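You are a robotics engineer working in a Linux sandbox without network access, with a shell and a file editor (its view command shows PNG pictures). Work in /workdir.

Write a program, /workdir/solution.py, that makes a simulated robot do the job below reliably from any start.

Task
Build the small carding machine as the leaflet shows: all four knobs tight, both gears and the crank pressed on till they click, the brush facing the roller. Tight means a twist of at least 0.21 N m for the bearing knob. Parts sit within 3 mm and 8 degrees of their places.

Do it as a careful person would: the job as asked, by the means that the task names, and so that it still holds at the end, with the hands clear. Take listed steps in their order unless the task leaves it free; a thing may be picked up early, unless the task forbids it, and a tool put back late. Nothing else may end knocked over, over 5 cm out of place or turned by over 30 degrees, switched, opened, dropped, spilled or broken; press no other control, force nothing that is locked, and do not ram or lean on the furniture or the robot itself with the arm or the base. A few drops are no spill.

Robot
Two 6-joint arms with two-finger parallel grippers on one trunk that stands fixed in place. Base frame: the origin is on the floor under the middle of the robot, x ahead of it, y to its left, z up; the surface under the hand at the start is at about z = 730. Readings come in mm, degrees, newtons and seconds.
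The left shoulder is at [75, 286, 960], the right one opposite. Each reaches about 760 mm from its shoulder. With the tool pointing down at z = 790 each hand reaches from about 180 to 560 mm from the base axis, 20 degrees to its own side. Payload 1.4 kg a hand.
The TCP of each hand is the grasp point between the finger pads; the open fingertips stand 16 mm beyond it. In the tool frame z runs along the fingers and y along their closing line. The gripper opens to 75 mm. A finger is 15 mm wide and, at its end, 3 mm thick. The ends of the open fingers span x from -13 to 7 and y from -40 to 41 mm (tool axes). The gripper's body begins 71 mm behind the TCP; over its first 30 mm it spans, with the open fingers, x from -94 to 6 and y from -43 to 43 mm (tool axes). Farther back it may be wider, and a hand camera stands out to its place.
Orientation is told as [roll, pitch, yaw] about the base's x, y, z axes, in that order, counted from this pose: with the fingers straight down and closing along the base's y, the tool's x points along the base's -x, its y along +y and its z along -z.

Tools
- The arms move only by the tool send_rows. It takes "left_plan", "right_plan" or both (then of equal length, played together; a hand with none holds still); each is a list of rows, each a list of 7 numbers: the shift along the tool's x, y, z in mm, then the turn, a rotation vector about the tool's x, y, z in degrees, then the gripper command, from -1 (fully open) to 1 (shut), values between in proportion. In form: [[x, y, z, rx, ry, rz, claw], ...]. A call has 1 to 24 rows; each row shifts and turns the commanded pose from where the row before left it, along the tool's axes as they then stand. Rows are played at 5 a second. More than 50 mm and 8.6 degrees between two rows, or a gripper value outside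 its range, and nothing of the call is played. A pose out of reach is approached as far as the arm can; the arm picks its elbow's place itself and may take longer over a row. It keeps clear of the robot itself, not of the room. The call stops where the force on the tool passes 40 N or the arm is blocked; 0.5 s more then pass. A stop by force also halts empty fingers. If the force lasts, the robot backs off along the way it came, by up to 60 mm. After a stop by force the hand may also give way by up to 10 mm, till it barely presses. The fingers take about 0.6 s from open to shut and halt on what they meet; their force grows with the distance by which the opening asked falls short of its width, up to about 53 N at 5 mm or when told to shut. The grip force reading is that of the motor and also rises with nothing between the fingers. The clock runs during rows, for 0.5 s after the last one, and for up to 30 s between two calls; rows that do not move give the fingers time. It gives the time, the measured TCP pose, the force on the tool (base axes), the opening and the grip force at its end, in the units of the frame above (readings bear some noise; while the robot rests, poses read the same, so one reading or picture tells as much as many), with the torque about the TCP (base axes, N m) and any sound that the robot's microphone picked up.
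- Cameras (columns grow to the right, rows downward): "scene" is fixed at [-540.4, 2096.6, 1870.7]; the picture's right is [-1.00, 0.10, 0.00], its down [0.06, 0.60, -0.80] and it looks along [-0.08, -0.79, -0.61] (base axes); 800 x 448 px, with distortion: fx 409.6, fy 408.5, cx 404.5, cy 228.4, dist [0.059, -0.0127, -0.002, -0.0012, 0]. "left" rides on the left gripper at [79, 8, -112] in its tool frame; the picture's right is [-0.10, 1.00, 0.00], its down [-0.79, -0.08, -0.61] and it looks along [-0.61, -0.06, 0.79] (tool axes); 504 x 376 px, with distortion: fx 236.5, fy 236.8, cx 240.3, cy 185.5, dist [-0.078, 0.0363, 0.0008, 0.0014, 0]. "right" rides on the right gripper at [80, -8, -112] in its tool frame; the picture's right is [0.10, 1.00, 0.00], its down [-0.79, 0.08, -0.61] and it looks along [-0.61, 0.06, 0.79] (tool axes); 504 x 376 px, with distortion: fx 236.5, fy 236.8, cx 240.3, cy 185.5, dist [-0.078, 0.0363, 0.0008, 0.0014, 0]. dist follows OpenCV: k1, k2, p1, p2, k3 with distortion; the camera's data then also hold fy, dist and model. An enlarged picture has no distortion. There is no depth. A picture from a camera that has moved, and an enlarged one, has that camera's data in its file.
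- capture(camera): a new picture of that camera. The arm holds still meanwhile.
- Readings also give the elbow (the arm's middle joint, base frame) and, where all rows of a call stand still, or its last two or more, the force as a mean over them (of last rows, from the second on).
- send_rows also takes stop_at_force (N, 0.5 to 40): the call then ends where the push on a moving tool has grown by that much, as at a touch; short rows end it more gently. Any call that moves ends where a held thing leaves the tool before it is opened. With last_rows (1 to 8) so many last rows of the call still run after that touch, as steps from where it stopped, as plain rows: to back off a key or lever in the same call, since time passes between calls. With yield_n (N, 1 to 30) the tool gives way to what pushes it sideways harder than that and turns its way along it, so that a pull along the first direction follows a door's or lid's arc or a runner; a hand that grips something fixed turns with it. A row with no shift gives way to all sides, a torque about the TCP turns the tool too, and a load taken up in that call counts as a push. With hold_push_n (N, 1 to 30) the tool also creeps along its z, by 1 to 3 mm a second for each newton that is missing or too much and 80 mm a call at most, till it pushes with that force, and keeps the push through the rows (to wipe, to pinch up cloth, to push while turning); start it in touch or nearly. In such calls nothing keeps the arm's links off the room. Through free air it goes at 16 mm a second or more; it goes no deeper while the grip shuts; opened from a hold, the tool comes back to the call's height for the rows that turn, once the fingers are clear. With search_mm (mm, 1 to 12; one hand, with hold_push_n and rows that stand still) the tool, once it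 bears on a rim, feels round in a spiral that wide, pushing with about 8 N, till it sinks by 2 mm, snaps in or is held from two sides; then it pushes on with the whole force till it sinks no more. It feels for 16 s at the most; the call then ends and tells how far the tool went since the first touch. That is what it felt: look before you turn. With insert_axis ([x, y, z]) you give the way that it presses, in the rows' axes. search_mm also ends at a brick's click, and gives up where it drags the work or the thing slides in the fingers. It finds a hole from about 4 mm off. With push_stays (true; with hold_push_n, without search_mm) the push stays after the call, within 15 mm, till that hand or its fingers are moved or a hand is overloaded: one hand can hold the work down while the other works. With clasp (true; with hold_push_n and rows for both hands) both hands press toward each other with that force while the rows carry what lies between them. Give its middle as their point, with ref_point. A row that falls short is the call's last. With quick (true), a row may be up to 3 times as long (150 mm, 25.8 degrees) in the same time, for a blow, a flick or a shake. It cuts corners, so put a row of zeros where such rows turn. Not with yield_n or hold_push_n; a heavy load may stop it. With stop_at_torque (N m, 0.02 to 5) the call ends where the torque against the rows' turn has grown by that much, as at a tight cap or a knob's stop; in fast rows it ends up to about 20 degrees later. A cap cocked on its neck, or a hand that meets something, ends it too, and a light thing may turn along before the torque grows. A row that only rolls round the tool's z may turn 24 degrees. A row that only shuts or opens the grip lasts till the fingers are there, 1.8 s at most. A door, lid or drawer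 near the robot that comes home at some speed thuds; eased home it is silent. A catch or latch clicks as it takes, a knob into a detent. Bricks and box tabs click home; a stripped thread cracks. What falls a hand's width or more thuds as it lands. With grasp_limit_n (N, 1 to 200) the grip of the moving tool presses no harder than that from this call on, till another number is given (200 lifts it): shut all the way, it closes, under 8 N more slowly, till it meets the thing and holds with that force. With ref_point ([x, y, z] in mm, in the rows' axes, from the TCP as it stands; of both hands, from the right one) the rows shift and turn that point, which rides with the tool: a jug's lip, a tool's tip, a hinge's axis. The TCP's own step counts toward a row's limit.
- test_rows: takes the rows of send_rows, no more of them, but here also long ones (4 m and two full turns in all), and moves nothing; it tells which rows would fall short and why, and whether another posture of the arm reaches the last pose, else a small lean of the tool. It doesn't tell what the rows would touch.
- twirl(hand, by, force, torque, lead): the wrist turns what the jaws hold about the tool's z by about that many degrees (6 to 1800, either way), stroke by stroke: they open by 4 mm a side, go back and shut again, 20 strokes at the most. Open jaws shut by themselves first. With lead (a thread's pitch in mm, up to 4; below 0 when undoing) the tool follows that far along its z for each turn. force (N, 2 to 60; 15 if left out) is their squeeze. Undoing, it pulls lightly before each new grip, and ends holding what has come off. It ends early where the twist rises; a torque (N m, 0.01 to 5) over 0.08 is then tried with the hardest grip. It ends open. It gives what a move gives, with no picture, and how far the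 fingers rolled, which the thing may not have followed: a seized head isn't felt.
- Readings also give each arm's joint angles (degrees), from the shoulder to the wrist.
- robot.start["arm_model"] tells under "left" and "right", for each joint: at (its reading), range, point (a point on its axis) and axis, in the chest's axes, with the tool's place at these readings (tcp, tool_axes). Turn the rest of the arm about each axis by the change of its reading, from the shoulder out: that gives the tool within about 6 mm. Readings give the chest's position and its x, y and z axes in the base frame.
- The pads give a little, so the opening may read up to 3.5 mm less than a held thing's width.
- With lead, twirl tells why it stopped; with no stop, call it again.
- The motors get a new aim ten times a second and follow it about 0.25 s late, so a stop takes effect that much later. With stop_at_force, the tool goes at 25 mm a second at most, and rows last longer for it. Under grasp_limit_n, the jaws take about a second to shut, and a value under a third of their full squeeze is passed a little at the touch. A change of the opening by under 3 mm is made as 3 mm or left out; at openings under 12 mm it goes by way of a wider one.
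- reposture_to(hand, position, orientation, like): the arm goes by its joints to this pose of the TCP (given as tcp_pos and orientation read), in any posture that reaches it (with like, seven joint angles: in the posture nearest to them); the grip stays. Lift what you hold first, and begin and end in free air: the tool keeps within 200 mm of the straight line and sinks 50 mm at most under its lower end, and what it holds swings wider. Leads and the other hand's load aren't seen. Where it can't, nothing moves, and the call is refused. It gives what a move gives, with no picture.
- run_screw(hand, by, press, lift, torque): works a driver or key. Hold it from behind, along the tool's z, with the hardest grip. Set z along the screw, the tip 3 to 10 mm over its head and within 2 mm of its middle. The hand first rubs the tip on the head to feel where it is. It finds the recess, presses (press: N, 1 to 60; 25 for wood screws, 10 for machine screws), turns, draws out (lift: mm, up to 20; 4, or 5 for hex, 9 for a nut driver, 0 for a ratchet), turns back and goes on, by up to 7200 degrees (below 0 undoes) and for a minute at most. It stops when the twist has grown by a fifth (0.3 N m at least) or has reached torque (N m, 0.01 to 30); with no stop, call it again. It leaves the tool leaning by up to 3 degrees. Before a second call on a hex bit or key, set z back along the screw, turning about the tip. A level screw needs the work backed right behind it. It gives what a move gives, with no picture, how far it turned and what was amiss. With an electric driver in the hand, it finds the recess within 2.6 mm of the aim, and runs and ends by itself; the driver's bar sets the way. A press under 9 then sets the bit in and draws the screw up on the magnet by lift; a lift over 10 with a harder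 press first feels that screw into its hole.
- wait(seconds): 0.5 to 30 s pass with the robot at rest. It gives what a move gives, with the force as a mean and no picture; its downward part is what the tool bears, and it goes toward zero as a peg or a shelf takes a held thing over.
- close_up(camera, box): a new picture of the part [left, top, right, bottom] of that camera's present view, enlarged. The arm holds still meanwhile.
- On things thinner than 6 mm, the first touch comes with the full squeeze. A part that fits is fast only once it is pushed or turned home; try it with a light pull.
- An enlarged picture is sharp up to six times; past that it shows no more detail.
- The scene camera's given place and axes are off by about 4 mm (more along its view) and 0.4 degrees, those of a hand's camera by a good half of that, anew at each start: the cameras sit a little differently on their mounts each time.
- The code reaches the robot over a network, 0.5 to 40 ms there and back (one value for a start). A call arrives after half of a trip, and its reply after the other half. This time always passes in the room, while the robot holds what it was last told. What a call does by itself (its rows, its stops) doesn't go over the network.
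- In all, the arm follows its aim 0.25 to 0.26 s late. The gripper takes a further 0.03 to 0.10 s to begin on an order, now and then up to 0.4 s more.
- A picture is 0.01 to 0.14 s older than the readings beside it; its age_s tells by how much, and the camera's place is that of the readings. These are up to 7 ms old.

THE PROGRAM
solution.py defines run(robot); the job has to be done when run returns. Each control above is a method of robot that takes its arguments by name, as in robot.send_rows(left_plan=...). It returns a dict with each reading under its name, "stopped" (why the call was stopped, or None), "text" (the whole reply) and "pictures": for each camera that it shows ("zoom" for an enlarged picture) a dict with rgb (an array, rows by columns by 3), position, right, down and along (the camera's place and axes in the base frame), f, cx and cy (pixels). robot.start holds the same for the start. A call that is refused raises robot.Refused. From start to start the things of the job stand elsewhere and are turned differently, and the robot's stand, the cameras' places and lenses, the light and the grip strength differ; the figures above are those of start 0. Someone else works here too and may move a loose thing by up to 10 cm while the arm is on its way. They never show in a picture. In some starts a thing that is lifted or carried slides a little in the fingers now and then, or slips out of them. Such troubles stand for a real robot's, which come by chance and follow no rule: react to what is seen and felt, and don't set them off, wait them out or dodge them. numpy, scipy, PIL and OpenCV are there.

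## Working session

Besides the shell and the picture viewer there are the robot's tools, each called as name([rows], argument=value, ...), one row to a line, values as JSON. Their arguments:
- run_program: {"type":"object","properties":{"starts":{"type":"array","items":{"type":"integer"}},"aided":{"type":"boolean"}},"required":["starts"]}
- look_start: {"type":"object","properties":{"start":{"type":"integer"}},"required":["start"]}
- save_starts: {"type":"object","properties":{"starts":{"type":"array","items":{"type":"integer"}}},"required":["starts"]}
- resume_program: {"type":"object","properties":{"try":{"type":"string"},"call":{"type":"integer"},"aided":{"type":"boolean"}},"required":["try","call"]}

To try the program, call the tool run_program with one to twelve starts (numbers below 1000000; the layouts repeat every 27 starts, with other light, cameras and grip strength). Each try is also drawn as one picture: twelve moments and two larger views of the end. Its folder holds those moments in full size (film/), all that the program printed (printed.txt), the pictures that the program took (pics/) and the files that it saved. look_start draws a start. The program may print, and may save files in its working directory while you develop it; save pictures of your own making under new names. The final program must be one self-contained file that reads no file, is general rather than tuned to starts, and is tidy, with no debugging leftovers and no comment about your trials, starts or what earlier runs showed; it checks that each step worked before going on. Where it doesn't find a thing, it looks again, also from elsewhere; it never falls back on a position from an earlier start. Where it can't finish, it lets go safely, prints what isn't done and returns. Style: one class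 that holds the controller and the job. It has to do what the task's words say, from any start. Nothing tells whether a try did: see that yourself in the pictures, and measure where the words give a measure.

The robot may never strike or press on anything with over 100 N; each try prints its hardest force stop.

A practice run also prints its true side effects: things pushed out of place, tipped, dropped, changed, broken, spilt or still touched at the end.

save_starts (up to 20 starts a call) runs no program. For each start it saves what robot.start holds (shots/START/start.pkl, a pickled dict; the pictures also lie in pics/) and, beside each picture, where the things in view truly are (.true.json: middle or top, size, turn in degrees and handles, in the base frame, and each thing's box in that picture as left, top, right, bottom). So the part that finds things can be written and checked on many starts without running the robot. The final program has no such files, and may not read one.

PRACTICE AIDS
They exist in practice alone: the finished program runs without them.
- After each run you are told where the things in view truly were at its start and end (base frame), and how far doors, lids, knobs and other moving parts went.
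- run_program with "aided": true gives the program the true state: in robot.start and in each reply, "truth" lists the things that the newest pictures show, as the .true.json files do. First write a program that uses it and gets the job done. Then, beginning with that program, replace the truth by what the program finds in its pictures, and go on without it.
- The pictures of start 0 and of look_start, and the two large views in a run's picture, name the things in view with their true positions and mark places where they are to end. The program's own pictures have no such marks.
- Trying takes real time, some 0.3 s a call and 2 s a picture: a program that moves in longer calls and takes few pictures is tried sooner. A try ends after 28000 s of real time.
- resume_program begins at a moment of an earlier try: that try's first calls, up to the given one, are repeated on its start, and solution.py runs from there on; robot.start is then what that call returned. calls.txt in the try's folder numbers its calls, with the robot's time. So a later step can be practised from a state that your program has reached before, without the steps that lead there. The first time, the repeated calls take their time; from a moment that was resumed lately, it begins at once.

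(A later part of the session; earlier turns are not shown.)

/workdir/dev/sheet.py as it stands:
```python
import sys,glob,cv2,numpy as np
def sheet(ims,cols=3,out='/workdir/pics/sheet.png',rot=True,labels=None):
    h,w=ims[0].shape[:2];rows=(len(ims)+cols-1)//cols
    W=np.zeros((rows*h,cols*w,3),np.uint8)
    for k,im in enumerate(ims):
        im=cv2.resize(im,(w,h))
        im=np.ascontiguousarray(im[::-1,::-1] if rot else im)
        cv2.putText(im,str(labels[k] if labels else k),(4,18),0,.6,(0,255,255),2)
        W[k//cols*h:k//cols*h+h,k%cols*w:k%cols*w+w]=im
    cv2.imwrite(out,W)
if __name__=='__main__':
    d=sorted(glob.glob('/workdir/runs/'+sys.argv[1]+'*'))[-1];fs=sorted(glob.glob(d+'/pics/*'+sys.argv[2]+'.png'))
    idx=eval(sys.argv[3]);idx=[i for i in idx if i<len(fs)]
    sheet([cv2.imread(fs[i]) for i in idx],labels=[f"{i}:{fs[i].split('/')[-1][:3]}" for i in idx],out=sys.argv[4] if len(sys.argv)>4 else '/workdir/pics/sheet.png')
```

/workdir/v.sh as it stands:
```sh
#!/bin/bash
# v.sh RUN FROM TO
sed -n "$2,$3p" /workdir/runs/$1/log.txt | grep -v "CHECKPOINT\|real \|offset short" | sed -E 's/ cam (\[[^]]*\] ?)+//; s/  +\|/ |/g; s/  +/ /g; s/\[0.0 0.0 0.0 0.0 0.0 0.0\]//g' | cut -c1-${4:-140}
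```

```bash
cd /workdir; python3 - <<'E'
from PIL import Image
import glob
fs=sorted(glob.glob('runs/067_start153/film/*.png'))
ims=[Image.open(f) for f in fs]
print(ims[0].size)
E
./v.sh 067_start153 1 100 170 | head -110
```

```text
(640, 400)
 952 1283 > mount far left knob
 952 1283 > inspect knob
 954 1287 look#189 l| frame 0.00/0 | knob 0.80/83 [0.0 -0.1 0.1 0.3 -0.1 -1.2]
 956 1290 look#190 l| frame 0.13/12 | knob 0.79/94 [-0.1 -0.1 -0.0 -0.2 0.1 0.3]
 956 1290 find knob True 0.83 [397.5 221.6 756.0] up [0.0 -0.0 1.0]
 956 1290 plan knob 2.3 left at[6.1 -0.0 32.1] z[-0.8 0.0 -0.6]
 956 1290 > grasp knob
 957 1294 fingers left 38 -> 38.2
 960 1298 settle left 1 miss [0.3 0.6 1.5]
 961 1298 look#191 l| frame 0.83/68 | knob 0.72/83 [0.9 -0.7 -0.3 -0.0 -0.5 0.2]
 963 1301 settle left 2 miss [0.7 -0.0 1.0]
 964 1301 look#192 l| frame 0.86/52 | knob 0.66/84 [-0.7 -0.3 0.3 -0.2 -0.3 -0.0]
 966 1303 settle left 2 miss [-0.4 -0.6 -0.1]
 967 1304 fingers left 0 -> 26.8
 968 1305 drawn out knob by [-1.8 -1.0 11.4] F [-0.2 0.1 -3.3] lag 3.6
 969 1305 look#193 l| frame 0.76/64 | knob 0.70/68 [-0.9 -0.1 1.1 -0.1 -3.2 0.1]
 969 1305 plan knob 2.0 left at[6.3 -0.1 32.6] z[-0.7 0.0 -0.7]
 969 1305 > engage knob far left knob
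 974 1316 RESYNC right [1.4 -0.2 -7.2 0.0 1.1 -0.7]
 976 1316 look#194 lr| frame 0.84/122 | knob 0.85/82 [0.9 0.1 -1.9 0.1 0.8 -0.1]
 978 1319 settle left 2 miss [0.6 -0.2 1.0]
 980 1319 look#195 lr| frame 0.81/140 | knob 0.90/77 [0.3 0.0 -0.4 0.2 0.7 -0.2]
 983 1322 settle left 3 miss [0.3 -0.2 1.5]
 985 1328 stir 1.5 [2.5 -1.0 0.8 -0.0 -1.2 -0.1] -> [-1.4 0.4 -4.8 0.2 0.9 0.1]
 988 1329 look#196 lr| frame 0.80/158 | knob 0.81/77 [-0.4 -0.2 0.8 0.1 -2.1 -0.2]
 989 1331 > release knob frame
 990 1332 fingers left 38 -> 37.7
 991 1334 > review knob far left knob
 993 1334 look#197 lr| frame 0.74/168 | knob 0.81/77 
 993 1334 trial ev 29.2 sup 0.92 par 0.90 at [1.0 0.4 0.2 0.1 -0.2 0.0]
 993 1334 trial ev 29.4 sup 0.92 par 0.90 at [-0.2 0.0 5.8 -0.1 -0.2 0.0]
 993 1334 > screw knob far left knob
 993 1334 stroke left 75 [0.8 0.5 -0.3]
 996 1341 fingers left 42 -> 41.6
 999 1345 look#198 l| frame 0.80/45 | knob 0.80/94 [-0.1 -0.1 0.5 0.4 -0.5 -0.0]
 999 1345 height 6.25
1000 1346 settle left 1 miss [0.1 -0.3 2.0]
1001 1346 look#199 l| frame 0.74/48 | knob 0.82/82 [0.1 -0.0 -0.3 -0.0 0.2 -0.0]
1001 1346 height 5.95
1002 1347 settle left 1 miss [-0.2 -0.3 2.5]
1004 1349 settle left 2 miss [-0.6 0.1 -1.4]
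1007 1355 look#200 l| frame 0.79/18 | knob 0.90/78 [0.1 -0.2 0.4 -0.1 0.0 0.0]
1007 1355 height 6.14
1008 1356 settle left 1 miss [-0.2 -1.4 1.1]
1011 1364 settle left 1 miss [-1.0 -1.0 0.5]
1015 1372 settle left 2 miss [-0.5 -0.1 -1.4]
1017 1378 settle left 0 miss [-1.8 -0.8 -1.3]
1020 1384 look#201 l| frame 0.52/19 | knob 0.87/77 [-0.1 -0.0 -0.4 0.2 0.0 0.0]
1020 1384 height 4.90
1021 1385 settle left 1 miss [0.2 -0.3 -0.6]
1024 1392 settle left 1 miss [-0.2 -0.8 0.8]
1026 1398 settle left 0 miss [-1.2 0.5 -0.5]
1028 1405 settle left 0 miss [-1.2 0.1 0.2]
1031 1411 look#202 l| frame 0.47/14 | knob 0.86/79 [-0.1 -0.0 0.1 -0.0 -0.0 -0.0]
1031 1411 height 4.18
1032 1412 settle left 1 miss [-1.0 -0.2 -1.5]
1035 1419 settle left 1 miss [-2.2 -0.5 -1.0]
1037 1424 settle left 0 miss [-1.8 0.4 -0.1]
1039 1430 settle left 0 miss [-1.1 -0.8 -0.8]
1042 1437 look#203 l| frame 0.49/15 | knob 0.84/60 [-0.1 -0.0 -0.3 -0.3 -0.0 -0.0]
1042 1437 height 3.02
1043 1438 settle left 1 miss [0.1 -1.2 0.4]
1046 1445 settle left 1 miss [-0.7 -1.3 -0.3]
1048 1451 settle left 0 miss [-1.4 -0.6 -0.3]
1051 1457 settle left 1 miss [-0.0 -0.6 -1.5]
1054 1463 look#204 l| frame 0.46/12 | knob 0.85/54 [-0.1 -0.0 -0.1 0.1 0.2 -0.0]
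1054 1463 height 2.05
1055 1464 settle left 1 miss [-0.3 -0.7 -1.3]
1058 1470 settle left 1 miss [-0.8 1.0 -0.4]
1060 1476 settle left 0 miss [-0.5 1.1 -0.4]
1062 1481 settle left 0 miss [-0.5 1.4 -1.3]
1065 1487 look#205 l| frame 0.93/15 | knob 0.85/50 [-0.0 -0.0 -0.4 0.1 0.0 0.0]
1065 1487 height 0.81
1070 1492 settle left 5 miss [-0.5 0.1 -2.3]
1074 1499 settle left 2 miss [-0.2 -1.1 0.0]
1077 1506 settle left 1 miss [-0.1 -0.8 2.1]
1079 1512 settle left 0 miss [-1.0 -0.4 1.9]
1082 1519 look#206 l| frame 0.40/12 | knob 0.88/51 [-0.1 0.0 0.5 -0.2 0.0 0.0]
1082 1519 height 0.54
1083 1520 settle left 1 miss [1.1 -0.3 1.5]
1086 1527 settle left 1 miss [-0.2 0.2 1.8]
1090 1534 settle left 2 miss [-0.2 0.2 -1.1]
1093 1541 settle left 1 miss [0.6 0.3 1.2]
1094 1544 STOP left row 12 (left hand): the torque grew by the amount asked; the commande F [6.1 -0.1 0.1] [-1.2 0.3 -0.6] q [-1.4 58.3 68.3 -10.6 46.6 -18.3]
1095 1546 fingers left 42 -> 41.6
1096 1546 look#207 l| frame 0.81/47 | knob 0.88/57 [0.0 0.0 -0.3 0.0 0.2 -0.0]
1096 1546 height -0.34
1097 1548 > mount far right knob
```

View /workdir/runs/067_start153/film.png

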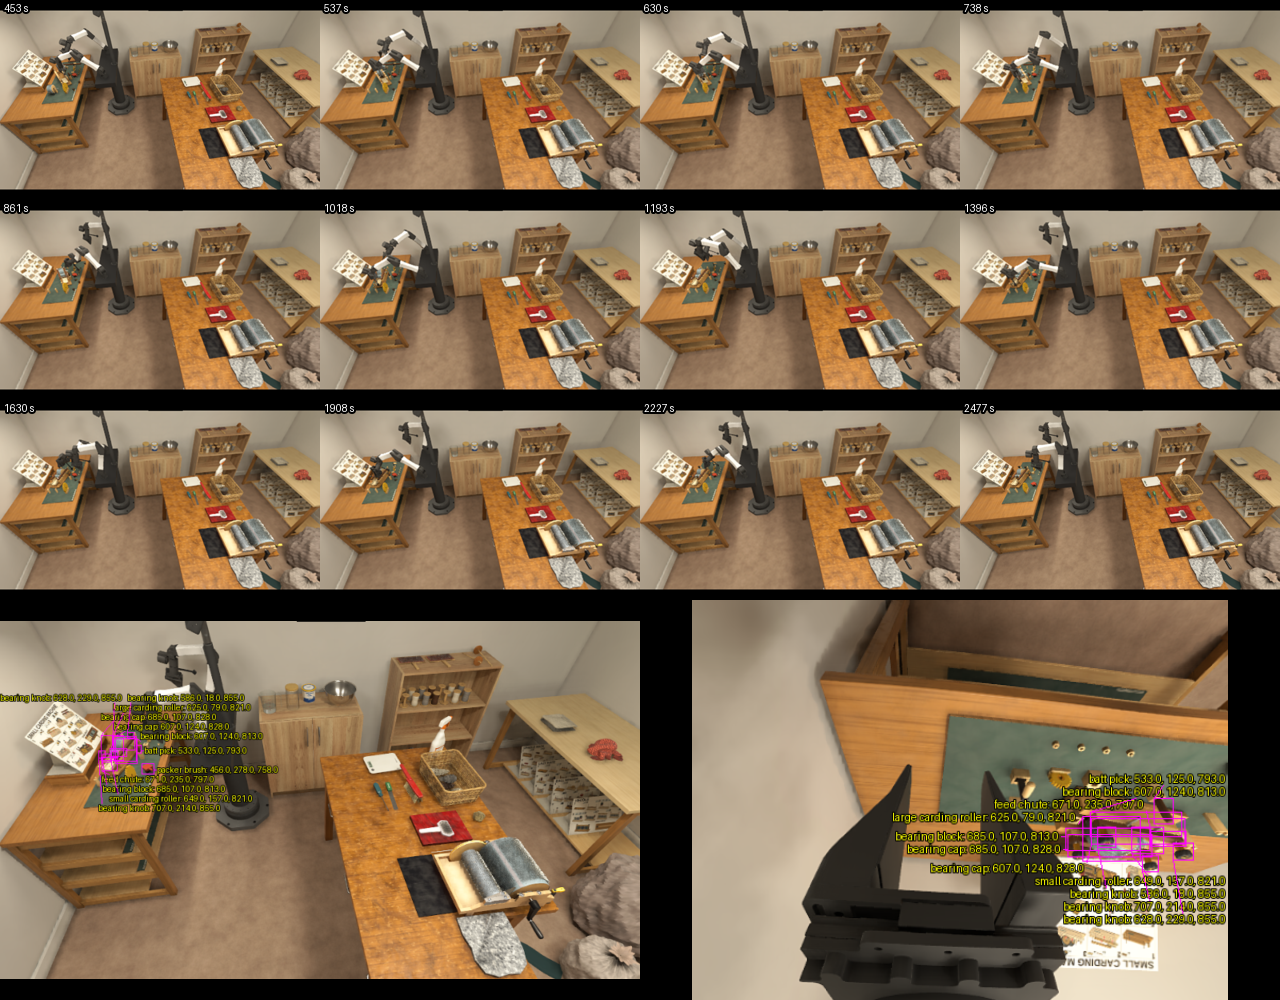

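```bash
cd /workdir; ls runs/067_start153/pics | wc -l; ls runs/067_start153/pics | head -6;  ls runs/067_start153/pics | tail -6; cat dev/see2.py | head -40; ls runs/067_start153/o | head
```

```text
230
1010_zoom.json
1010_zoom.png
1012_zoom.json
1012_zoom.png
1014_zoom.json
1014_zoom.png
1630_zoom.json
1630_zoom.png
1632_zoom.json
1632_zoom.png
1634_zoom.json
1634_zoom.png
import sys,glob,cv2,numpy as np
from sheet import sheet
ims=[];lab=[]
for a in sys.argv[1:]:
    if '_' in a: d=sorted(glob.glob('/workdir/runs/'+a))[-1];tag=a.split('start')[1];continue
    n,*k=a.split(':');im=cv2.imread(f'{d}/o/{int(n):03d}.jpg');c=im.shape[1]//504
    for j in ([int(x) for x in k] or range(c)): ims.append(im[:,504*j:504*j+504]);lab.append(f's{tag} {n}:{j}')
sheet(ims,min(len(ims),4 if len(ims)>6 or len(ims)==4 else 3),rot=False,labels=lab)
189.jpg
190.jpg
191.jpg
192.jpg
193.jpg
194.jpg
195.jpg
196.jpg
197.jpg
198.jpg
```

```bash
cd /workdir; python3 - <<'E'
import cv2,glob,numpy as np
fs=sorted(glob.glob('runs/067_start153/pics/*.png'))
print(len(fs))
import os
idx=[6,7,8,9,10,11]
ims=[cv2.resize(cv2.imread(fs[i]),(504,376)) for i in idx]
print([os.path.basename(fs[i]) for i in idx])
cv2.imwrite('pics/sheet.png',np.vstack([np.hstack(ims[:3]),np.hstack(ims[3:])]))
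E
```

```text
115
['1033_zoom.png', '1034_zoom.png', '1037_zoom.png', '1038_zoom.png', '1046_zoom.png', '1047_zoom.png']
```

View /workdir/pics/sheet.png

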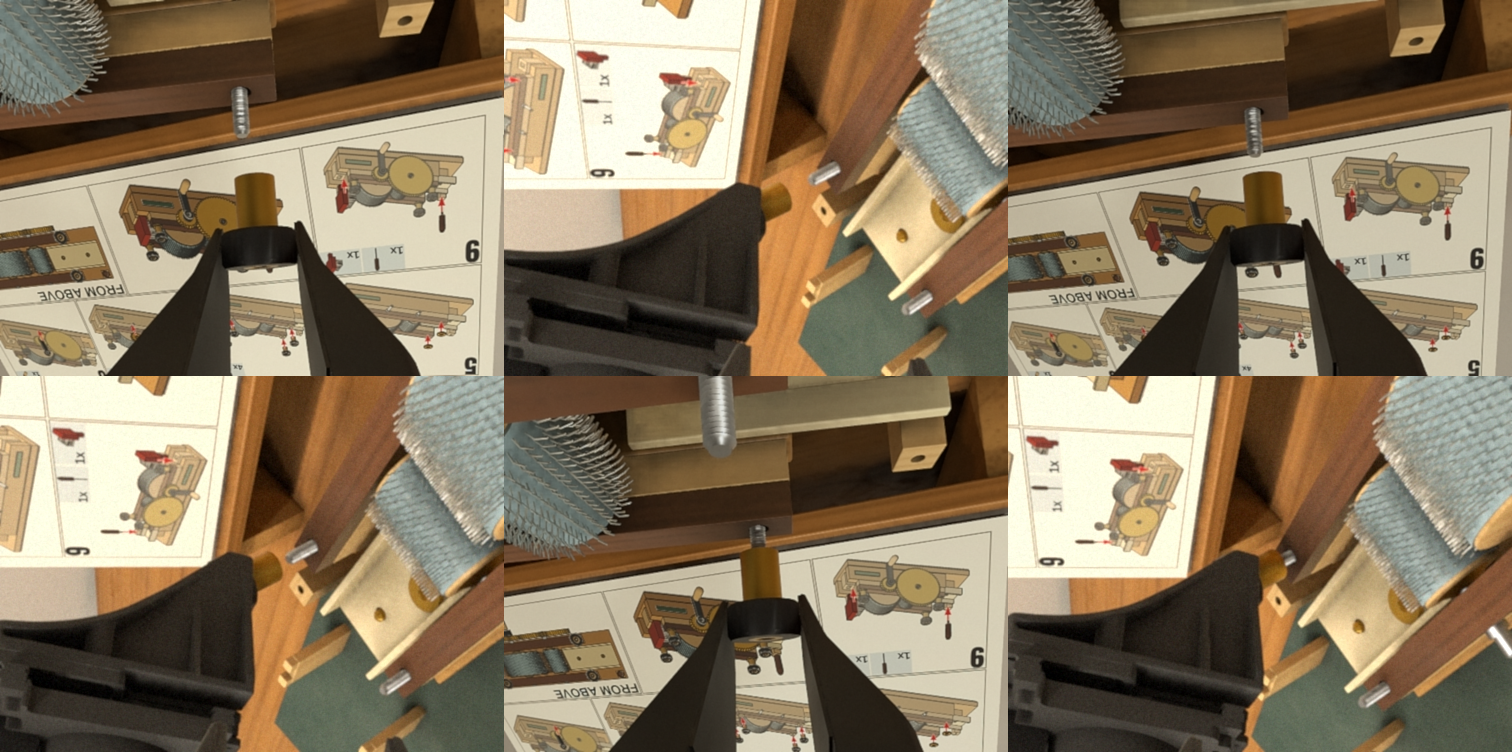

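```bash
cd /workdir; grep -n "TROUBLE\|CHECKPOINT" runs/066_start153/log.txt | tail -8; python3 - <<'E'
import cv2,glob,numpy as np,os
fs=sorted(glob.glob('runs/066_start153/pics/*.png'),key=lambda f:int(os.path.basename(f).split('_')[0]))
sel=[f for f in fs if 985<=int(os.path.basename(f).split('_')[0])<=1040][-12:]
print([os.path.basename(f) for f in sel])
ims=[cv2.resize(cv2.imread(f),(504,376)) for f in sel[:6]]
cv2.imwrite('pics/sheet.png',np.vstack([np.hstack(ims[:3]),np.hstack(ims[3:])]))
E
```

```text
112: 476   638  CHECKPOINT far cap
163: 541   717  CHECKPOINT near cap
211: 606   792  CHECKPOINT far left washer
340: 755  1019  CHECKPOINT near left washer
374: 791  1073  CHECKPOINT far right washer
472: 916  1243  CHECKPOINT near right washer
504: 952  1283  CHECKPOINT far left knob
554:1001  1342 CHECKPOINT last
['1003_zoom.png', '1007_zoom.png', '1008_zoom.png', '1010_zoom.png', '1012_zoom.png', '1018_zoom.png', '1020_zoom.png', '1029_zoom.png', '1035_zoom.png', '1036_zoom.png', '1039_zoom.png', '1040_zoom.png']
```

View /workdir/pics/sheet.png

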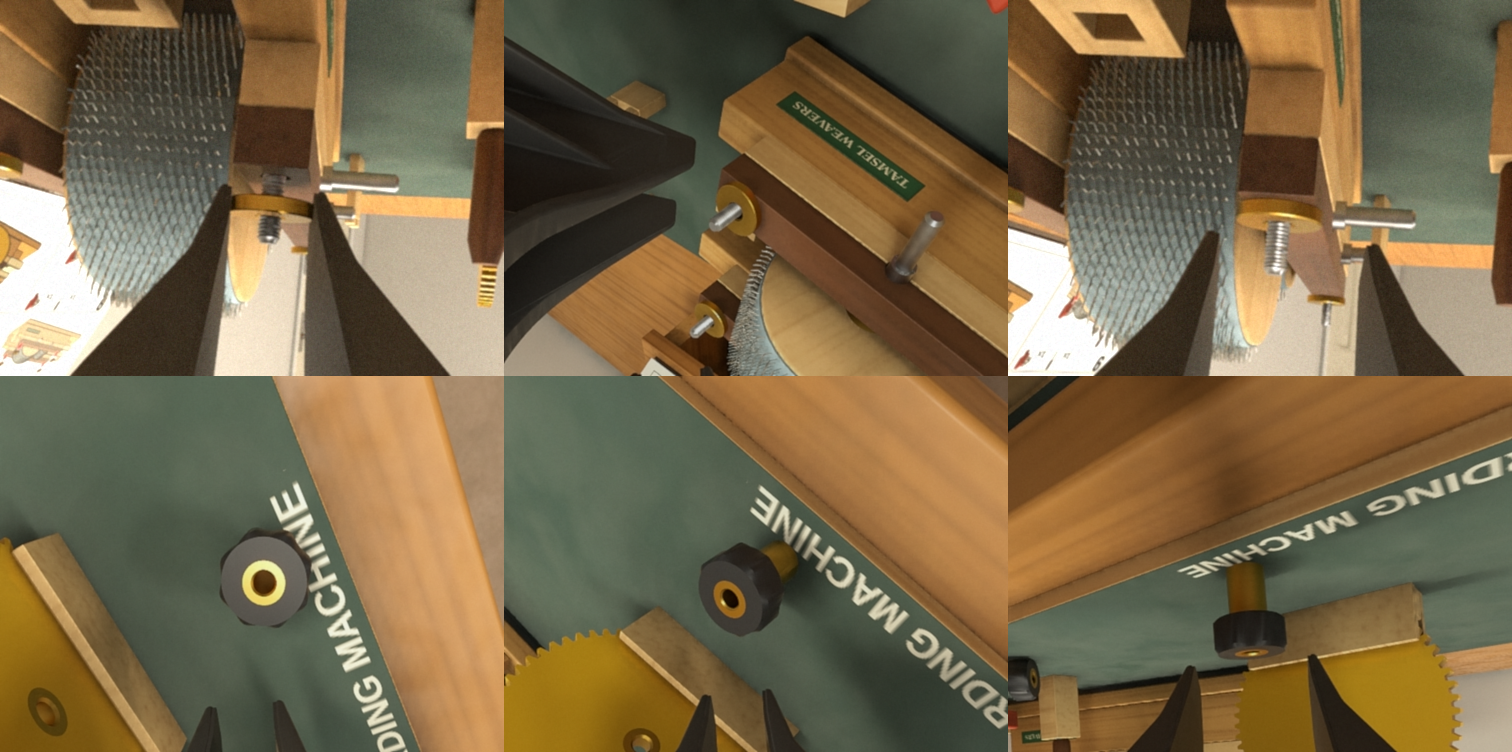

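```bash
cd /workdir; cat dev/src/b_shapes.py dev/src/c_kit.py dev/src/c_kit2.py
```

```text
# ---------------------------------------------------------------- shapes

# The tones of each stuff where it faces the light, where it is in shade, and their spread.
STUFFS = {
    'board': ((4.61, -0.09, 0.15), (4.00, -0.07, 0.14), (0.25, 0.035, 0.03)),
    'bench': ((4.89, 0.35, 0.54), (4.40, 0.38, 0.56), (0.22, 0.05, 0.09)),
    'oak': ((5.09, 0.27, 0.49), (4.62, 0.34, 0.59), (0.26, 0.07, 0.07)),
    'pale': ((5.29, 0.13, 0.33), (4.71, 0.24, 0.44), (0.25, 0.065, 0.06)),
    'cream': ((5.43, 0.03, 0.18), (4.93, 0.13, 0.30), (0.22, 0.05, 0.08)),
    'brown': ((4.57, 0.36, 0.31), (3.92, 0.37, 0.39), (0.26, 0.055, 0.06)),
    'red': ((4.65, 0.84, 0.32), (4.07, 0.85, 0.40), (0.30, 0.11, 0.08)),
    'yellow': ((4.85, 0.25, 1.00), (4.61, 0.29, 1.29), (0.30, 0.07, 0.28)),
    'brass': ((4.95, 0.23, 0.80), (4.07, 0.38, 1.09), (0.36, 0.13, 0.25)),
    'black': ((4.35, 0.05, 0.06), (3.65, 0.08, 0.13), (0.36, 0.055, 0.055)),
    'steel': ((5.05, 0.08, 0.10), (4.60, 0.18, 0.27), (0.33, 0.08, 0.12)),
    'card': ((5.02, -0.06, 0.02), (4.65, 0.01, 0.09), (0.28, 0.045, 0.045)),
    'label': ((4.50, -0.10, 0.30), (4.10, -0.22, 0.43), (0.35, 0.12, 0.10)),
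    'hole': ((4.30, 0.30, 0.45), (3.30, 0.30, 0.45), (0.55, 0.20, 0.30)),
    'any': ((5.00, 0.15, 0.20), (4.20, 0.25, 0.35), (0.70, 0.30, 0.40)),
}
STUFF = {name: k for k, name in enumerate(STUFFS)}
SHINY = [STUFF[name] for name in ('brass', 'steel', 'pale', 'cream')]
STUFF_TONES, STUFF_SPREAD = np.split(np.float32(list(STUFFS.values())), [2], axis=1)
UNMIX = np.float32(np.linalg.cholesky(np.linalg.inv([[1, -0.3, -0.3], [-0.3, 1, 0.55], [-0.3, 0.55, 1]])))
BOARD_COLOUR = np.array([90, 100, 85.0])


def tones(rgb):
    """Brightness and two hues of colours, on a logarithmic scale."""
    r, g, b = np.moveaxis(np.log(np.asarray(rgb, np.float32) + 10), -1, 0)
    return np.stack([(r + g + b) / 3, r - g, g - b], -1)


def mismatch(tone, stuff):
    """Squared distances of tones from a stuff in the light and in shade (the last axis)."""
    off = (tone[..., None, :] - STUFF_TONES[stuff]) / STUFF_SPREAD[stuff]
    return (np.square(off.reshape(-1, 3) @ UNMIX) @ np.ones(3, np.float32)).reshape(off.shape[:-1])


def box(stuff, x, y, z, fillet=0.8, sharp=1.0):
    """A box between the limits x, y, z; sharp tells how far its edges can be trusted (0: not drawn)."""
    low, high = np.array([x, y, z], float).T
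    return SimpleNamespace(stuff=STUFF[stuff], axis=-1, low=low, high=high, fillet=fillet, sharp=sharp)


def rod(stuff, axis, centre, radius, ends, fillet=0.4, sharp=1.0):
    """A cylinder along a coordinate axis; centre holds the other two coordinates."""
    limits = [(c - radius, c + radius) for c in centre]
    limits.insert(axis, ends)
    shape = box(stuff, *limits, fillet, sharp)
    shape.axis = axis
    return shape


def mark(at):
    """Limits of a shape without thickness, such as a label or the mouth of a hole."""
    return at - 0.05, at + 0.05


def edge_samples(shape):
    """Yields each edge as points, tangents, the normals of its two faces, and the radius it is rounded to."""
    middle, half = (shape.low + shape.high) / 2, (shape.high - shape.low) / 2
    flat = half.min() < 0.2
    fillet = 0 if flat else shape.fillet
    axes = np.eye(3)

    def along(a):
        count = int(np.clip(2 * half[a] / 0.8, 2, 200))
        return middle + np.outer(np.linspace(-1, 1, count) * max(half[a] - fillet - 0.6, 0.1), axes[a])

    if shape.axis < 0:
        for a, s, t in itertools.product(range(3), (-1, 1), (-1, 1)):
            i, j = (a + 1) % 3, (a + 2) % 3
            if half[a] < 1 or (half[i] < 0.2 and s < 0) or (half[j] < 0.2 and t < 0):
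                continue
            m, n = s * axes[i], t * axes[j]
            points = along(a) + m * (half[i] - fillet) + n * (half[j] - fillet)
            if flat:
                m = n = m if half[j] < 0.2 else n
            yield points, axes[a], m, n, fillet
        return
    a, i, j = shape.axis, (shape.axis + 1) % 3, (shape.axis + 2) % 3
    angle = np.linspace(0, 2 * np.pi, int(np.clip(8 * half[i], 24, 200)), endpoint=False)
    outward = np.outer(np.cos(angle), axes[i]) + np.outer(np.sin(angle), axes[j])
    for end in (1,) if flat else (1, -1):
        points = middle + outward * (half[i] - fillet) + end * axes[a] * (half[a] - fillet)
        yield points, np.cross(axes[a], outward), outward, outward if flat else end * axes[a], fillet
    if half[a] > 1:
        for way in (1, -1):
            yield along(a), way * axes[a], np.zeros(3), np.zeros(3), half[i]


def skin_samples(shape, spacing):
    """Yields each face as points, their normals and the area that each stands for."""
    middle, half = (shape.low + shape.high) / 2, (shape.high - shape.low) / 2
    cells = np.clip(np.rint(2 * half / spacing), 1 if shape.axis < 0 else 2, 60)
    for a, side in itertools.product(range(3), (-1, 1)):
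        spots = np.stack(grid(*[[side] if k == a else (2 * np.arange(n) + 1) / n - 1 for k, n in enumerate(cells)]), 1)
        normals = np.tile(side * np.eye(3)[a], (len(spots), 1))
        if shape.axis >= 0:
            radial = spots * (np.arange(3) != shape.axis)
            spots += unit(radial) * np.abs(radial).max(1, keepdims=True) - radial
            normals = normals if a == shape.axis else unit(radial)
        yield middle + spots * half, normals, np.full(len(spots), 4 * half.prod() / half[a] / len(spots))


def make_model(shapes, guises=(np.eye(3),), notches=None, pivot=None):
    """Tables of a rigid thing's shapes, edges and skin.

    Guises are turns, about the pivot or else the middle, after which it looks much the same.
    """
    model = SimpleNamespace(shapes=shapes, guises=guises, notches=notches)
    low, high = np.array([s.low for s in shapes]), np.array([s.high for s in shapes])
    model.middle, model.half = (low + high) / 2, (high - low) / 2
    model.stuff = np.array([s.stuff for s in shapes])
    model.round = np.array([(np.arange(3) != s.axis) & (s.axis >= 0) for s in shapes], float)
    model.radius = (model.half * model.round).max(1)
    model.solid = model.half.min(1) > 0.2
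    model.centre, model.extent = (low.min(0) + high.max(0)) / 2, (high.max(0) - low.min(0)) / 2
    model.pivot = model.centre if pivot is None else pivot
    edges = [(k, s, *edge) for k, s in enumerate(shapes) if s.sharp for edge in edge_samples(s)]
    columns = []
    for number, (k, shape, points, tangent, m, n, radius) in enumerate(edges):
        step = length(points[1] - points[0])
        vectors = [np.broadcast_to(v, points.shape) for v in (points, tangent, m, n)]
        numbers = (radius, step, shape.sharp, k, number, np.arange(len(points)))
        columns.append(vectors + [np.broadcast_to(v, len(points)) for v in numbers])
    names = 'point tangent first second radius step sharp shape edge place'.split()
    model.edges = {name: np.concatenate(column) for name, column in zip(names, zip(*columns))}
    beside = distance(model, model.edges['point'] + 1.2 * model.edges['first'])
    inlaid = (model.edges['radius'] > 0) | (model.edges['sharp'] == 1) | (beside < 0.3)
    model.edges = {name: column[inlaid] for name, column in model.edges.items()}
    model.hull = np.concatenate([
        (points + radius * (m + n))[np.unique(np.linspace(0, len(points) - 1, len(points) // 10 + 2).astype(int))]
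        for s, solid in zip(shapes, model.solid) if solid for points, _, m, n, radius in edge_samples(s) if m.any()])
    model.hull = model.hull[np.unique(np.rint(model.hull / 2), axis=0, return_index=True)[1]]
    coloured = [s for s, solid in zip(shapes, model.solid) if s.stuff == STUFF['board']
                or solid and s.stuff not in (STUFF['any'], STUFF['bench'])]
    spacing = np.sqrt(sum(area.sum() for s in coloured for _, _, area in skin_samples(s, 99)) / 400)
    faces = [(*face, np.full(len(face[0]), s.stuff)) for s in coloured for face in skin_samples(s, spacing)]
    point, normal, area, stuff = map(np.concatenate, zip(*faces))
    bare = distance(model, point + 0.5 * normal) > 0
    model.skin = SimpleNamespace(point=point[bare], normal=normal[bare], area=area[bare], stuff=stuff[bare])
    dense = np.concatenate([face[0] for s, solid in zip(shapes, model.solid) if solid for face in skin_samples(s, 2.5)])
    dense = dense[distance(model, dense, 1.0) > -0.3]
    cells = np.floor(dense / max(spacing * 1.5, 4))
    model.cloud = np.r_[model.hull[::len(model.hull) // 100 + 1], dense[np.unique(cells, axis=0, return_index=True)[1]]]
    return model


def stands(model, turns):
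    """For each of the turns (n, 3, 3), whether a model that is set down like that stays so."""
    points = (model.hull - model.centre) @ np.swapaxes(turns, 1, 2)
    height = -points[..., 2].min(1)
    reach = np.where(points[..., 2:] < 4 - height[:, None, None], points @ (spin(2, np.arange(0, 360, 30)) @ X).T, -np.inf)
    return reach.max(1).min(1) > 0.25 * height


def cast(model, origin, rays):
    """For rays from one origin: how many ray lengths ahead each shape is entered (inf: missed)."""
    offset = origin - model.middle
    with np.errstate(all='ignore'):
        slope = 1 / np.where(np.abs(rays) < 1e-9, 1e-9, rays)[:, None]
        centre, spread = -offset * slope, model.half * np.abs(slope)
        enter, leave = (centre - spread).max(2), (centre + spread).min(2)
        a, b = rays ** 2 @ model.round.T, rays @ (offset * model.round).T
        root = np.sqrt(b * b - a * ((offset ** 2 * model.round).sum(1) - model.radius ** 2))
        enter = np.where(model.radius > 0, np.maximum(enter, (-b - root) / a), enter)
        leave = np.where(model.radius > 0, np.minimum(leave, (-b + root) / a), leave)
        return np.where((enter < leave) & (enter > 0), enter, np.inf)


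def distance(model, points, beyond=90.0):
    """Signed distance of points (n, 3) to the solid shapes of a model, as far as it is less than beyond."""
    nearest = np.full(len(points), beyond)
    x, y, z = np.ascontiguousarray(points.T)
    for k in np.flatnonzero(model.solid):
        middle, half = model.middle[k], model.half[k]
        near = np.flatnonzero((np.abs(z - middle[2]) < half[2] + beyond) & (np.abs(y - middle[1]) < half[1] + beyond)
                              & (np.abs(x - middle[0]) < half[0] + beyond))
        offset = points[near] - middle
        gap = np.abs(offset) - half
        if model.radius[k]:
            gap = np.stack([length(offset * model.round[k]) - model.radius[k], gap[:, model.round[k].argmin()]], 1)
        nearest[near] = np.minimum(nearest[near], length(np.maximum(gap, 0)) + np.minimum(gap.max(1), 0))
    return nearest


# ---------------------------------------------------------------- the kit

def bench_shapes():
    """The board with its holders and what stands round it, from the middle of the board's top."""
    shapes = [
        box('board', (-165, 165), (-440, 440), mark(0)),
        box('bench', (-165, 165), (-440, 440), (-9, 0), sharp=0),
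        box('bench', (-200, 600), (-570, 1000), (-45, -9), sharp=0),
        box('any', (198, 420), (-225, 238), (-9, 71), sharp=0),
        box('any', (206, 420), (-212, 212), (71, 130), sharp=0),
        box('any', (245, 420), (-212, 212), (130, 200), sharp=0),
        box('any', (290, 420), (-212, 212), (200, 340), sharp=0),
        box('any', (-900, 600), (-700, -620), (-700, 900), sharp=0),
        box('pale', (-66, -44), (-6, 16), (0, 52)),
        box('pale', (-70, -40), (-140, -110), (0, 26.5)),
        box('hole', (-61, -49), (-131, -119), mark(26.5)),
        box('pale', (-53.5, -28.5), (-297, -263), (0, 22)),
    ]
    shapes += [box('pale', x, (208, 300), (0, 27)) for x in ((-76.5, -71.5), (-58.5, -53.5))]
    shapes += [box('pale', x, (-220.5, -180), (0, 9.5)) for x in ((-66.5, -61.5), (-48.5, -43.5))]
    for x, (y, z) in itertools.product(((44, 52), (128, 136)), ((257.5, 55), (-262.5, 25))):
        shapes.append(box('pale', x, (y - 14, y + 14), (0, z)))
        shapes += [box('pale', x, ends, (z, z + 6)) for ends in ((y - 14, y - 5.5), (y + 5.5, y + 14))]
    shapes += [rod('pale', 2, (-130, y), 7, (0, 8), sharp=0) for y in (-90, -140, -190, -240)]
    return shapes


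def frame_shapes():
    """The machine's base, from the point on the board under the middle of its four studs."""
    shapes = [
        box('black', (-50, 50), (-148, 183), (0, 8), sharp=0),
        box('oak', (-52, 52), (-150, 185), (8, 22), fillet=2),
        box('oak', (-20, 20), (85, 160), (22, 48)),
        box('pale', (-14, 14), (-144, -116), (22, 62)),
        box('hole', (-6, 6), (-136, -124), mark(62)),
        box('pale', (34, 50), (164, 180), (22, 74)),
        rod('hole', 2, (42, 172), 2.4, mark(74)),
        box('label', mark(-49), (-131, -59), (38, 51)),
    ]
    shapes += [box('oak', (x - 9, x + 9), (-148, 124), (22, 66)) for x in (-40, 40)]
    shapes += [rod('steel', 2, at, 3, (66, 113), fillet=1.5) for at in itertools.product((-40, 40), (-108, 108))]
    shapes += [rod('brass', 2, (0, y), 3.5, (48, 57), fillet=2) for y in (95, 150)]
    return shapes


def bar_model(stuff, height, notched):
    """A bearing block or cap from its middle, lying along y; notched is +1 for notches on top."""
    top = height / 2
    shapes = [box(stuff, (-9, 9), (-121, 121), (-top, top))]
    shapes += [rod('hole', 2, (0, y), 3.5, mark(z)) for y in (-108, 108) for z in (-top, top)]
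    for y in (-40.5, 40.5):
        shapes.append(box(stuff, (-9, 9), (y - 5.4, y + 5.4), mark(notched * top), sharp=0.5))
        shapes += [rod(stuff, 0, (y, notched * top), 5.4, mark(x), sharp=0.5) for x in (-9, 9)]
    across = [(x, y, top, 0, 0, 1) for x in (-6, -2, 2, 6) for y in (-4, -2, 0, 2, 4)]
    mouths = [(9 * side, y, top - depth, side, 0, 0) for side in (-1, 1)
              for y, depth in ((-3, 1.5), (-1, 1.5), (1, 1.5), (3, 1.5), (-2, 3), (0, 3), (2, 3), (0, 4.2))]
    notch = np.array(across + mouths) * [1, 1, notched, 1, 1, notched]
    notches = np.concatenate([notch + [0, y, 0, 0, 0, 0] for y in (-40.5, 40.5)])
    return make_model(shapes, spin(1, [0, 90, 180, 270]), SimpleNamespace(point=notches[:, :3], normal=notches[:, 3:]))


def chute_shapes():
    shapes = [box('cream', (-26, 26), (-56, 56), (0, 6))]
    shapes += [box('cream', x, (-56, 56), (6, 20)) for x in ((-26, -22), (22, 26))]
    return shapes + [rod('hole', 2, (0, y), 3.9, mark(z)) for y in (-27.5, 27.5) for z in (0, 6)]


def roller_shapes(radius, tip):
    """A roller from the middle of its drum, with the long end of its axle toward -x."""
    return [rod('card', 0, (0, 0), radius + 4, (-24, 24), sharp=0), rod('pale', 0, (0, 0), radius, (-27, 27), fillet=1.5),
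            rod('brass', 0, (0, 0), 12.8, mark(-27)), rod('steel', 0, (0, 0), 5, (-54, 52)),
            rod('steel', 0, (0, 0), 3.5, (-tip, -54), fillet=1)]


def gear_shapes(radius):
    shapes = [rod('yellow', 0, (0, 0), radius, (-5, 5), sharp=0.3)]
    for x in (-5, 5):
        shapes += [rod('brass', 0, (0, 0), 7.8, mark(x), sharp=0.5), rod('hole', 0, (0, 0), 4.6, mark(1.02 * x))]
    return shapes


def crank_shapes():
    """The crank from the middle of its hub, with the arm up and the handle toward -x."""
    return [rod('black', 0, (0, 0), 11.5, (-6, 6)), box('black', (-4.5, 3), (-6.7, 6.7), (0, 62), fillet=1.5),
            rod('pale', 0, (0, 55.5), 8.2, (-42.5, -5), fillet=5, sharp=0.6)]


def knob_shapes():
    return [rod('brass', 2, (0, 0), 7.3, (0, 21)), rod('black', 2, (0, 0), 14, (21, 33), fillet=1, sharp=0.5),
            rod('brass', 2, (0, 0), 6.6, mark(33)), rod('hole', 2, (0, 0), 3.9, mark(33.1))]


def washer_shapes():
    return [rod('brass', 2, (0, 0), 10.9, (0, 4))] + [rod('hole', 2, (0, 0), 4.1, mark(z)) for z in (0, 4)]


def pick_shapes():
    """The batt pick from the lower end of its handle."""
    return [rod('brown', 2, (0, 0), 7.1, (0, 54), fillet=4, sharp=0.6), rod('steel', 2, (0, 0), 1.5, (-50, 0))]


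def brush_shapes():
    """The brush from the root of its peg, with the bristles toward +y."""
    return [box('red', (-5.3, 5.3), (-5.3, 5.3), (-26, 0)), box('red', (-24, 24), (-8, 7.7), (0, 50), fillet=1.5),
            box('black', (-20.5, 20.5), (7.7, 31.5), (9, 30.5), sharp=0.3)]


MODELS = {
    'bench': make_model(bench_shapes()),
    'frame': make_model(frame_shapes()),
    'block': bar_model('pale', 16, 1),
    'cap': bar_model('brown', 14, -1),
    'chute': make_model(chute_shapes(), spin(1, [0, 180])),
    'small roller': make_model(roller_shapes(18, 65), spin(2, [0, 180])),
    'large roller': make_model(roller_shapes(48, 78), spin(2, [0, 180])),
    'washer': make_model(washer_shapes()),
    'knob': make_model(knob_shapes()),
    'large gear': make_model(gear_shapes(60.5)),
    'small gear': make_model(gear_shapes(22)),
    'crank': make_model(crank_shapes()),
    'pick': make_model(pick_shapes()),
    'brush': make_model(brush_shapes(), spin(1, [0, 180]), pivot=25 * Z),
}

TRUNK = make_model([rod('black', 2, (0, 0), 75, (0, 1800)), box('black', (-300, 173), (-440, 440), (794, 862)),
                    rod('black', 2, (60, 300), 64, (862, 1020)), rod('black', 2, (60, -300), 64, (862, 1020))])

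# The room that gears and crank need in front of the frame.
FORECOURT = make_model([box('pale', (-145, -52), (-90, 100), (0, 80))])

# The room that a hand likes to have round a part.
ELBOW_ROOM = make_model([rod('pale', 2, (0, 0), 55, (-60, 100))])

WEIGHTS = dict.fromkeys(MODELS, 0.3) | {'large roller': 3.0, 'small roller': 1.1}  # N

BOARD_HEIGHT = 739
FRAME_HOME = pose([95, -15, 0])

# Where the board's holders keep their parts.
HOLDERS = [('small roller', (90, -262.5, 29)), ('large roller', (90, 257.5, 59)), ('large gear', (-65, 253.3, 59.5)),
           ('small gear', (-55, -200.5, 20.5)), ('crank', (-41, -280, 11.5)), ('pick', (-55, 5, 52))]
LOOSE = ['chute', 'brush'] + 2 * ['block'] + 2 * ['cap'] + 4 * ['knob']
HOLDERS += [('washer', (-130, y, 8)) for y in (-90, -140, -190, -240)]



# ---------------------------------------------------------------- grips and seats

SPARE = 10  # by so much the fingers stand wider than the part before and after a grip
BACK_OFF = 32  # from so far behind the grip the hand comes in
HOVER = 12  # so far short of the first touch a part is lined up with its seat
KNOB_OPENING = 42  # the fingers swing back round a knob at this width
LEAST_RISE = {'large roller': 42, 'small roller': 25}  # by so much the drums rise to be well out of their cradles
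PITCH = 1.0
TWIST = 0.35  # N m at which a knob is left; it is tight from 0.21 on
FEEL = 2.5  # N with which a part feels for its seat
STRADDLE = 12  # the fingers' width when they press a part along an axle
HOLD_DOWN = 25  # N with which one hand holds the frame down while the other presses
PUSHES = (27, 33)  # N with which a part is pressed on, till it clicks
DRAG = 6  # N with which a hand starts to draw one end of the frame
HANDOVER = 8  # what passing a part from hand to hand costs when grips are compared
TOO_COSTLY = 60  # from this cost on, a part is rather laid down nearer first
LEANS = np.array([0, -8, 8, -16, 16, -24, 24])  # a distant part is taken askew, and rights itself between the fingers


def pinch(spot, axis, width, depths, cost=0.0, both_ways=False, aside=0):
    """Grips that close along a coordinate axis on a spot, from all round; it lies at x = aside, z = depth in the tool."""
    square = np.roll(np.eye(3), axis - 1, 0)
    return [(pose(spot, square @ spin(1, pitch) @ spin(2, roll)) @ pose([-aside, 0, -depth]), width,
             cost + 0.3 * (depth - depths[0]))
            for pitch in range(0, 360, 10) for roll in (0, 180)[:1 + both_ways] for depth in depths]


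def askew(tools, lean):
    """Tool poses leaned toward one finger, about the middle of the pads."""
    return tools @ pose(8 * Z, spin(0, lean)) @ pose(-8 * Z)


def make_grips(kind, turns, *pinches):
    """All grips on a part. Those that differ only by one of the part's own symmetries form a family."""
    model = MODELS[kind]
    tool, width, cost = map(np.array, zip(*itertools.chain(*pinches)))
    centres = carry(tool, hand_centres(width + 5))
    gap = distance(model, centres.reshape(-1, 3)).reshape(len(tool), -1) - HAND_SPHERES[:, 3]
    fits, count = np.flatnonzero(gap.min(1) > 1), len(turns)
    return SimpleNamespace(tool=(turns[:, None] @ tool[fits]).reshape(-1, 4, 4), width=np.tile(width[fits], count),
                           cost=np.tile(cost[fits], count), turns=turns)


def symmetries(axis, step, flip=None):
    """Turns about an axis, and also upside down about the point flip."""
    turns = pose(R=spin(axis, np.arange(0, 360, step)))
    if flip is None:
        return turns
    return np.concatenate([turns, turns @ pose(flip, spin((axis + 1) % 3, 180)) @ inverse(pose(flip))])


def bar_grips(kind, height):
    places = [(0, 0, 18), (25, 0, 18), (55, 0, 18), (80, 0, 18), (0, 2, height), (65, 2, height), (88, 2, height)]
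    return make_grips(kind, symmetries(2, 180), *[pinch((0, y, 0), axis, width, (11.5, 15), (y / 45) ** 2, True)
                                                  for y, axis, width in places])


GRIPS = {
    'block': bar_grips('block', 16),
    'cap': bar_grips('cap', 14),
    'chute': make_grips('chute', symmetries(2, 180), *[pinch((0, y, 13), 0, 52, (10,), y / 40, True) for y in (0, 22, 44)],
                        *[pinch((24, y, 15), 0, 4, (12,), 3, True) for y in (-25, 0, 25)]),
    'small roller': make_grips('small roller', symmetries(0, 20), pinch((0, 0, 0), 1, 48.5, (4, 8), 2),
                               *[pinch((0, 0, r), 0, 60, (8,), 0, True) for r in (13.5, 16)]),
    'large roller': make_grips('large roller', symmetries(0, 20), *[pinch((0, 0, r), 0, 54, (8,), 0, True) for r in (24, 36)]),
    'washer': make_grips('washer', symmetries(2, 20, 2 * Z), pinch((0, 0, 2), 1, 21.8, (11, 13, 15)),
                         *[pinch((0, 0, 2), 1, 21.8, (15.5,), 7, aside=x) for x in (-6, 6)]),
    'knob': make_grips('knob', symmetries(2, 15), pinch((0, 0, 27), 1, 28, (8, 12)), pinch((0, 0, 9), 1, 14.6, (10,), 4),
                       pinch((0, 0, 16.5), 2, 33, (10,), 5)[:1], pinch((0, 0, 16.5), 2, 33, (14,), 6)[:1]),
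    'large gear': make_grips('large gear', symmetries(0, 20, 0 * Z), pinch((0, 0, 36), 0, 10, (8,)), pinch((0, 0, 48), 0, 10, (8,), 1)),
    'small gear': make_grips('small gear', symmetries(0, 20, 0 * Z), pinch((0, 0, 0), 1, 43, (10, 13)), pinch((0, 0, 15), 0, 10, (10,))),
    'crank': make_grips('crank', symmetries(0, 360), pinch((0, 0, 0), 1, 23, (11, 13), 0, True), pinch((-1, 0, 32), 1, 13.4, (10,), 0, True),
                        pinch((-1, 0, 32), 0, 7.5, (8,), 1, True), *[pinch((x, 0, 55.5), axis, 16.4, (10,), 2, True) for x in (-20, -30) for axis in (1, 2)]),
    'pick': make_grips('pick', symmetries(2, 15), pinch((0, 0, 36), 1, 14.2, (6, 11)), pinch((0, 0, 16), 1, 14.2, (6, 11), 1)),
    'brush': make_grips('brush', symmetries(2, 360), *[pinch((0, 0, z), 0, 48, (8, 12), 0, True) for z in (14, 38)],
                        *[pinch((x, 0, 42), 1, 15.7, (10,), 2, True) for x in (-14, 0, 14)],
                        *[pinch((0, 0, -14), axis, 10.6, (10,), 9, True) for axis in (0, 1)]),
}


# The frame is drawn along the board by its near studs.
NEAR_STUDS = np.array([[-40, 108, 0], [-40, -108, 0.0]])
STUD_GRIPS = np.array([turn @ tool for turn in symmetries(2, 20) for z in (88, 108) for tool, _, _ in pinch((0, 0, z), 1, 6, (12,))])


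def seat(name, kind, place, entry, spots, way=Z, turn=np.eye(3), rest=0, axle=None, hover=HOVER):
    """A part's place on the frame. Its spots meet the frame when it is still entry short of there, along way."""
    return SimpleNamespace(name=name, kind=kind, home=pose(place, turn), entry=entry, way=way, rest=rest, axle=axle,
                           hover=hover, spots=np.array(spots, float), part=None)


def leaflet():
    """The seats in the order in which they are filled."""
    rails = {'far': 40, 'near': -40}
    studs = {f'{rail} {end}': (x, y) for end, y in (('left', 108), ('right', -108)) for rail, x in rails.items()}
    return [
        seat('feed chute', 'chute', (0, 122.5, 48), 9, [(0, -27.5, 0), (0, 27.5, 0)]),
        *[seat(f'{rail} block', 'block', (x, 0, 74), 47, [(0, -108, -8), (0, 108, -8)]) for rail, x in rails.items()],
        seat('large roller', 'large roller', (0, -40.5, 82), 6, [(-40, 0, -5), (40, 0, -5)], hover=54),
        seat('small roller', 'small roller', (0, 40.5, 82), 6, [(-40, 0, -5), (40, 0, -5)], hover=26),
        *[seat(f'{rail} cap', 'cap', (x, 0, 89), 31, [(0, -108, -7), (0, 108, -7)]) for rail, x in rails.items()],
        *[seat(f'{stud} washer', 'washer', (*at, 96), 17, [(0, 0, 0)]) for stud, at in studs.items()],
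        *[seat(f'{stud} knob', 'knob', (*at, 100), 13, [(0, 0, 0)], rest=6) for stud, at in sorted(studs.items())],
        seat('large gear', 'large gear', (-59, 40.5, 82), 10.5, [(5, 0, 0)], -X, rest=3.5, axle=4),
        seat('small gear', 'small gear', (-59, -40.5, 82), 24, [(5, 0, 0)], -X, rest=13, axle=3),
        seat('crank', 'crank', (-71, -40.5, 82), 13, [(6, 0, 0)], -X, spin(0, 180), rest=3.5, axle=3),
        seat('pick', 'pick', (42, 172, 74), 50, [(0, 0, -50)]),
        seat('brush', 'brush', (0, -130, 62), 26, [(0, 0, -26)]),
    ]
```

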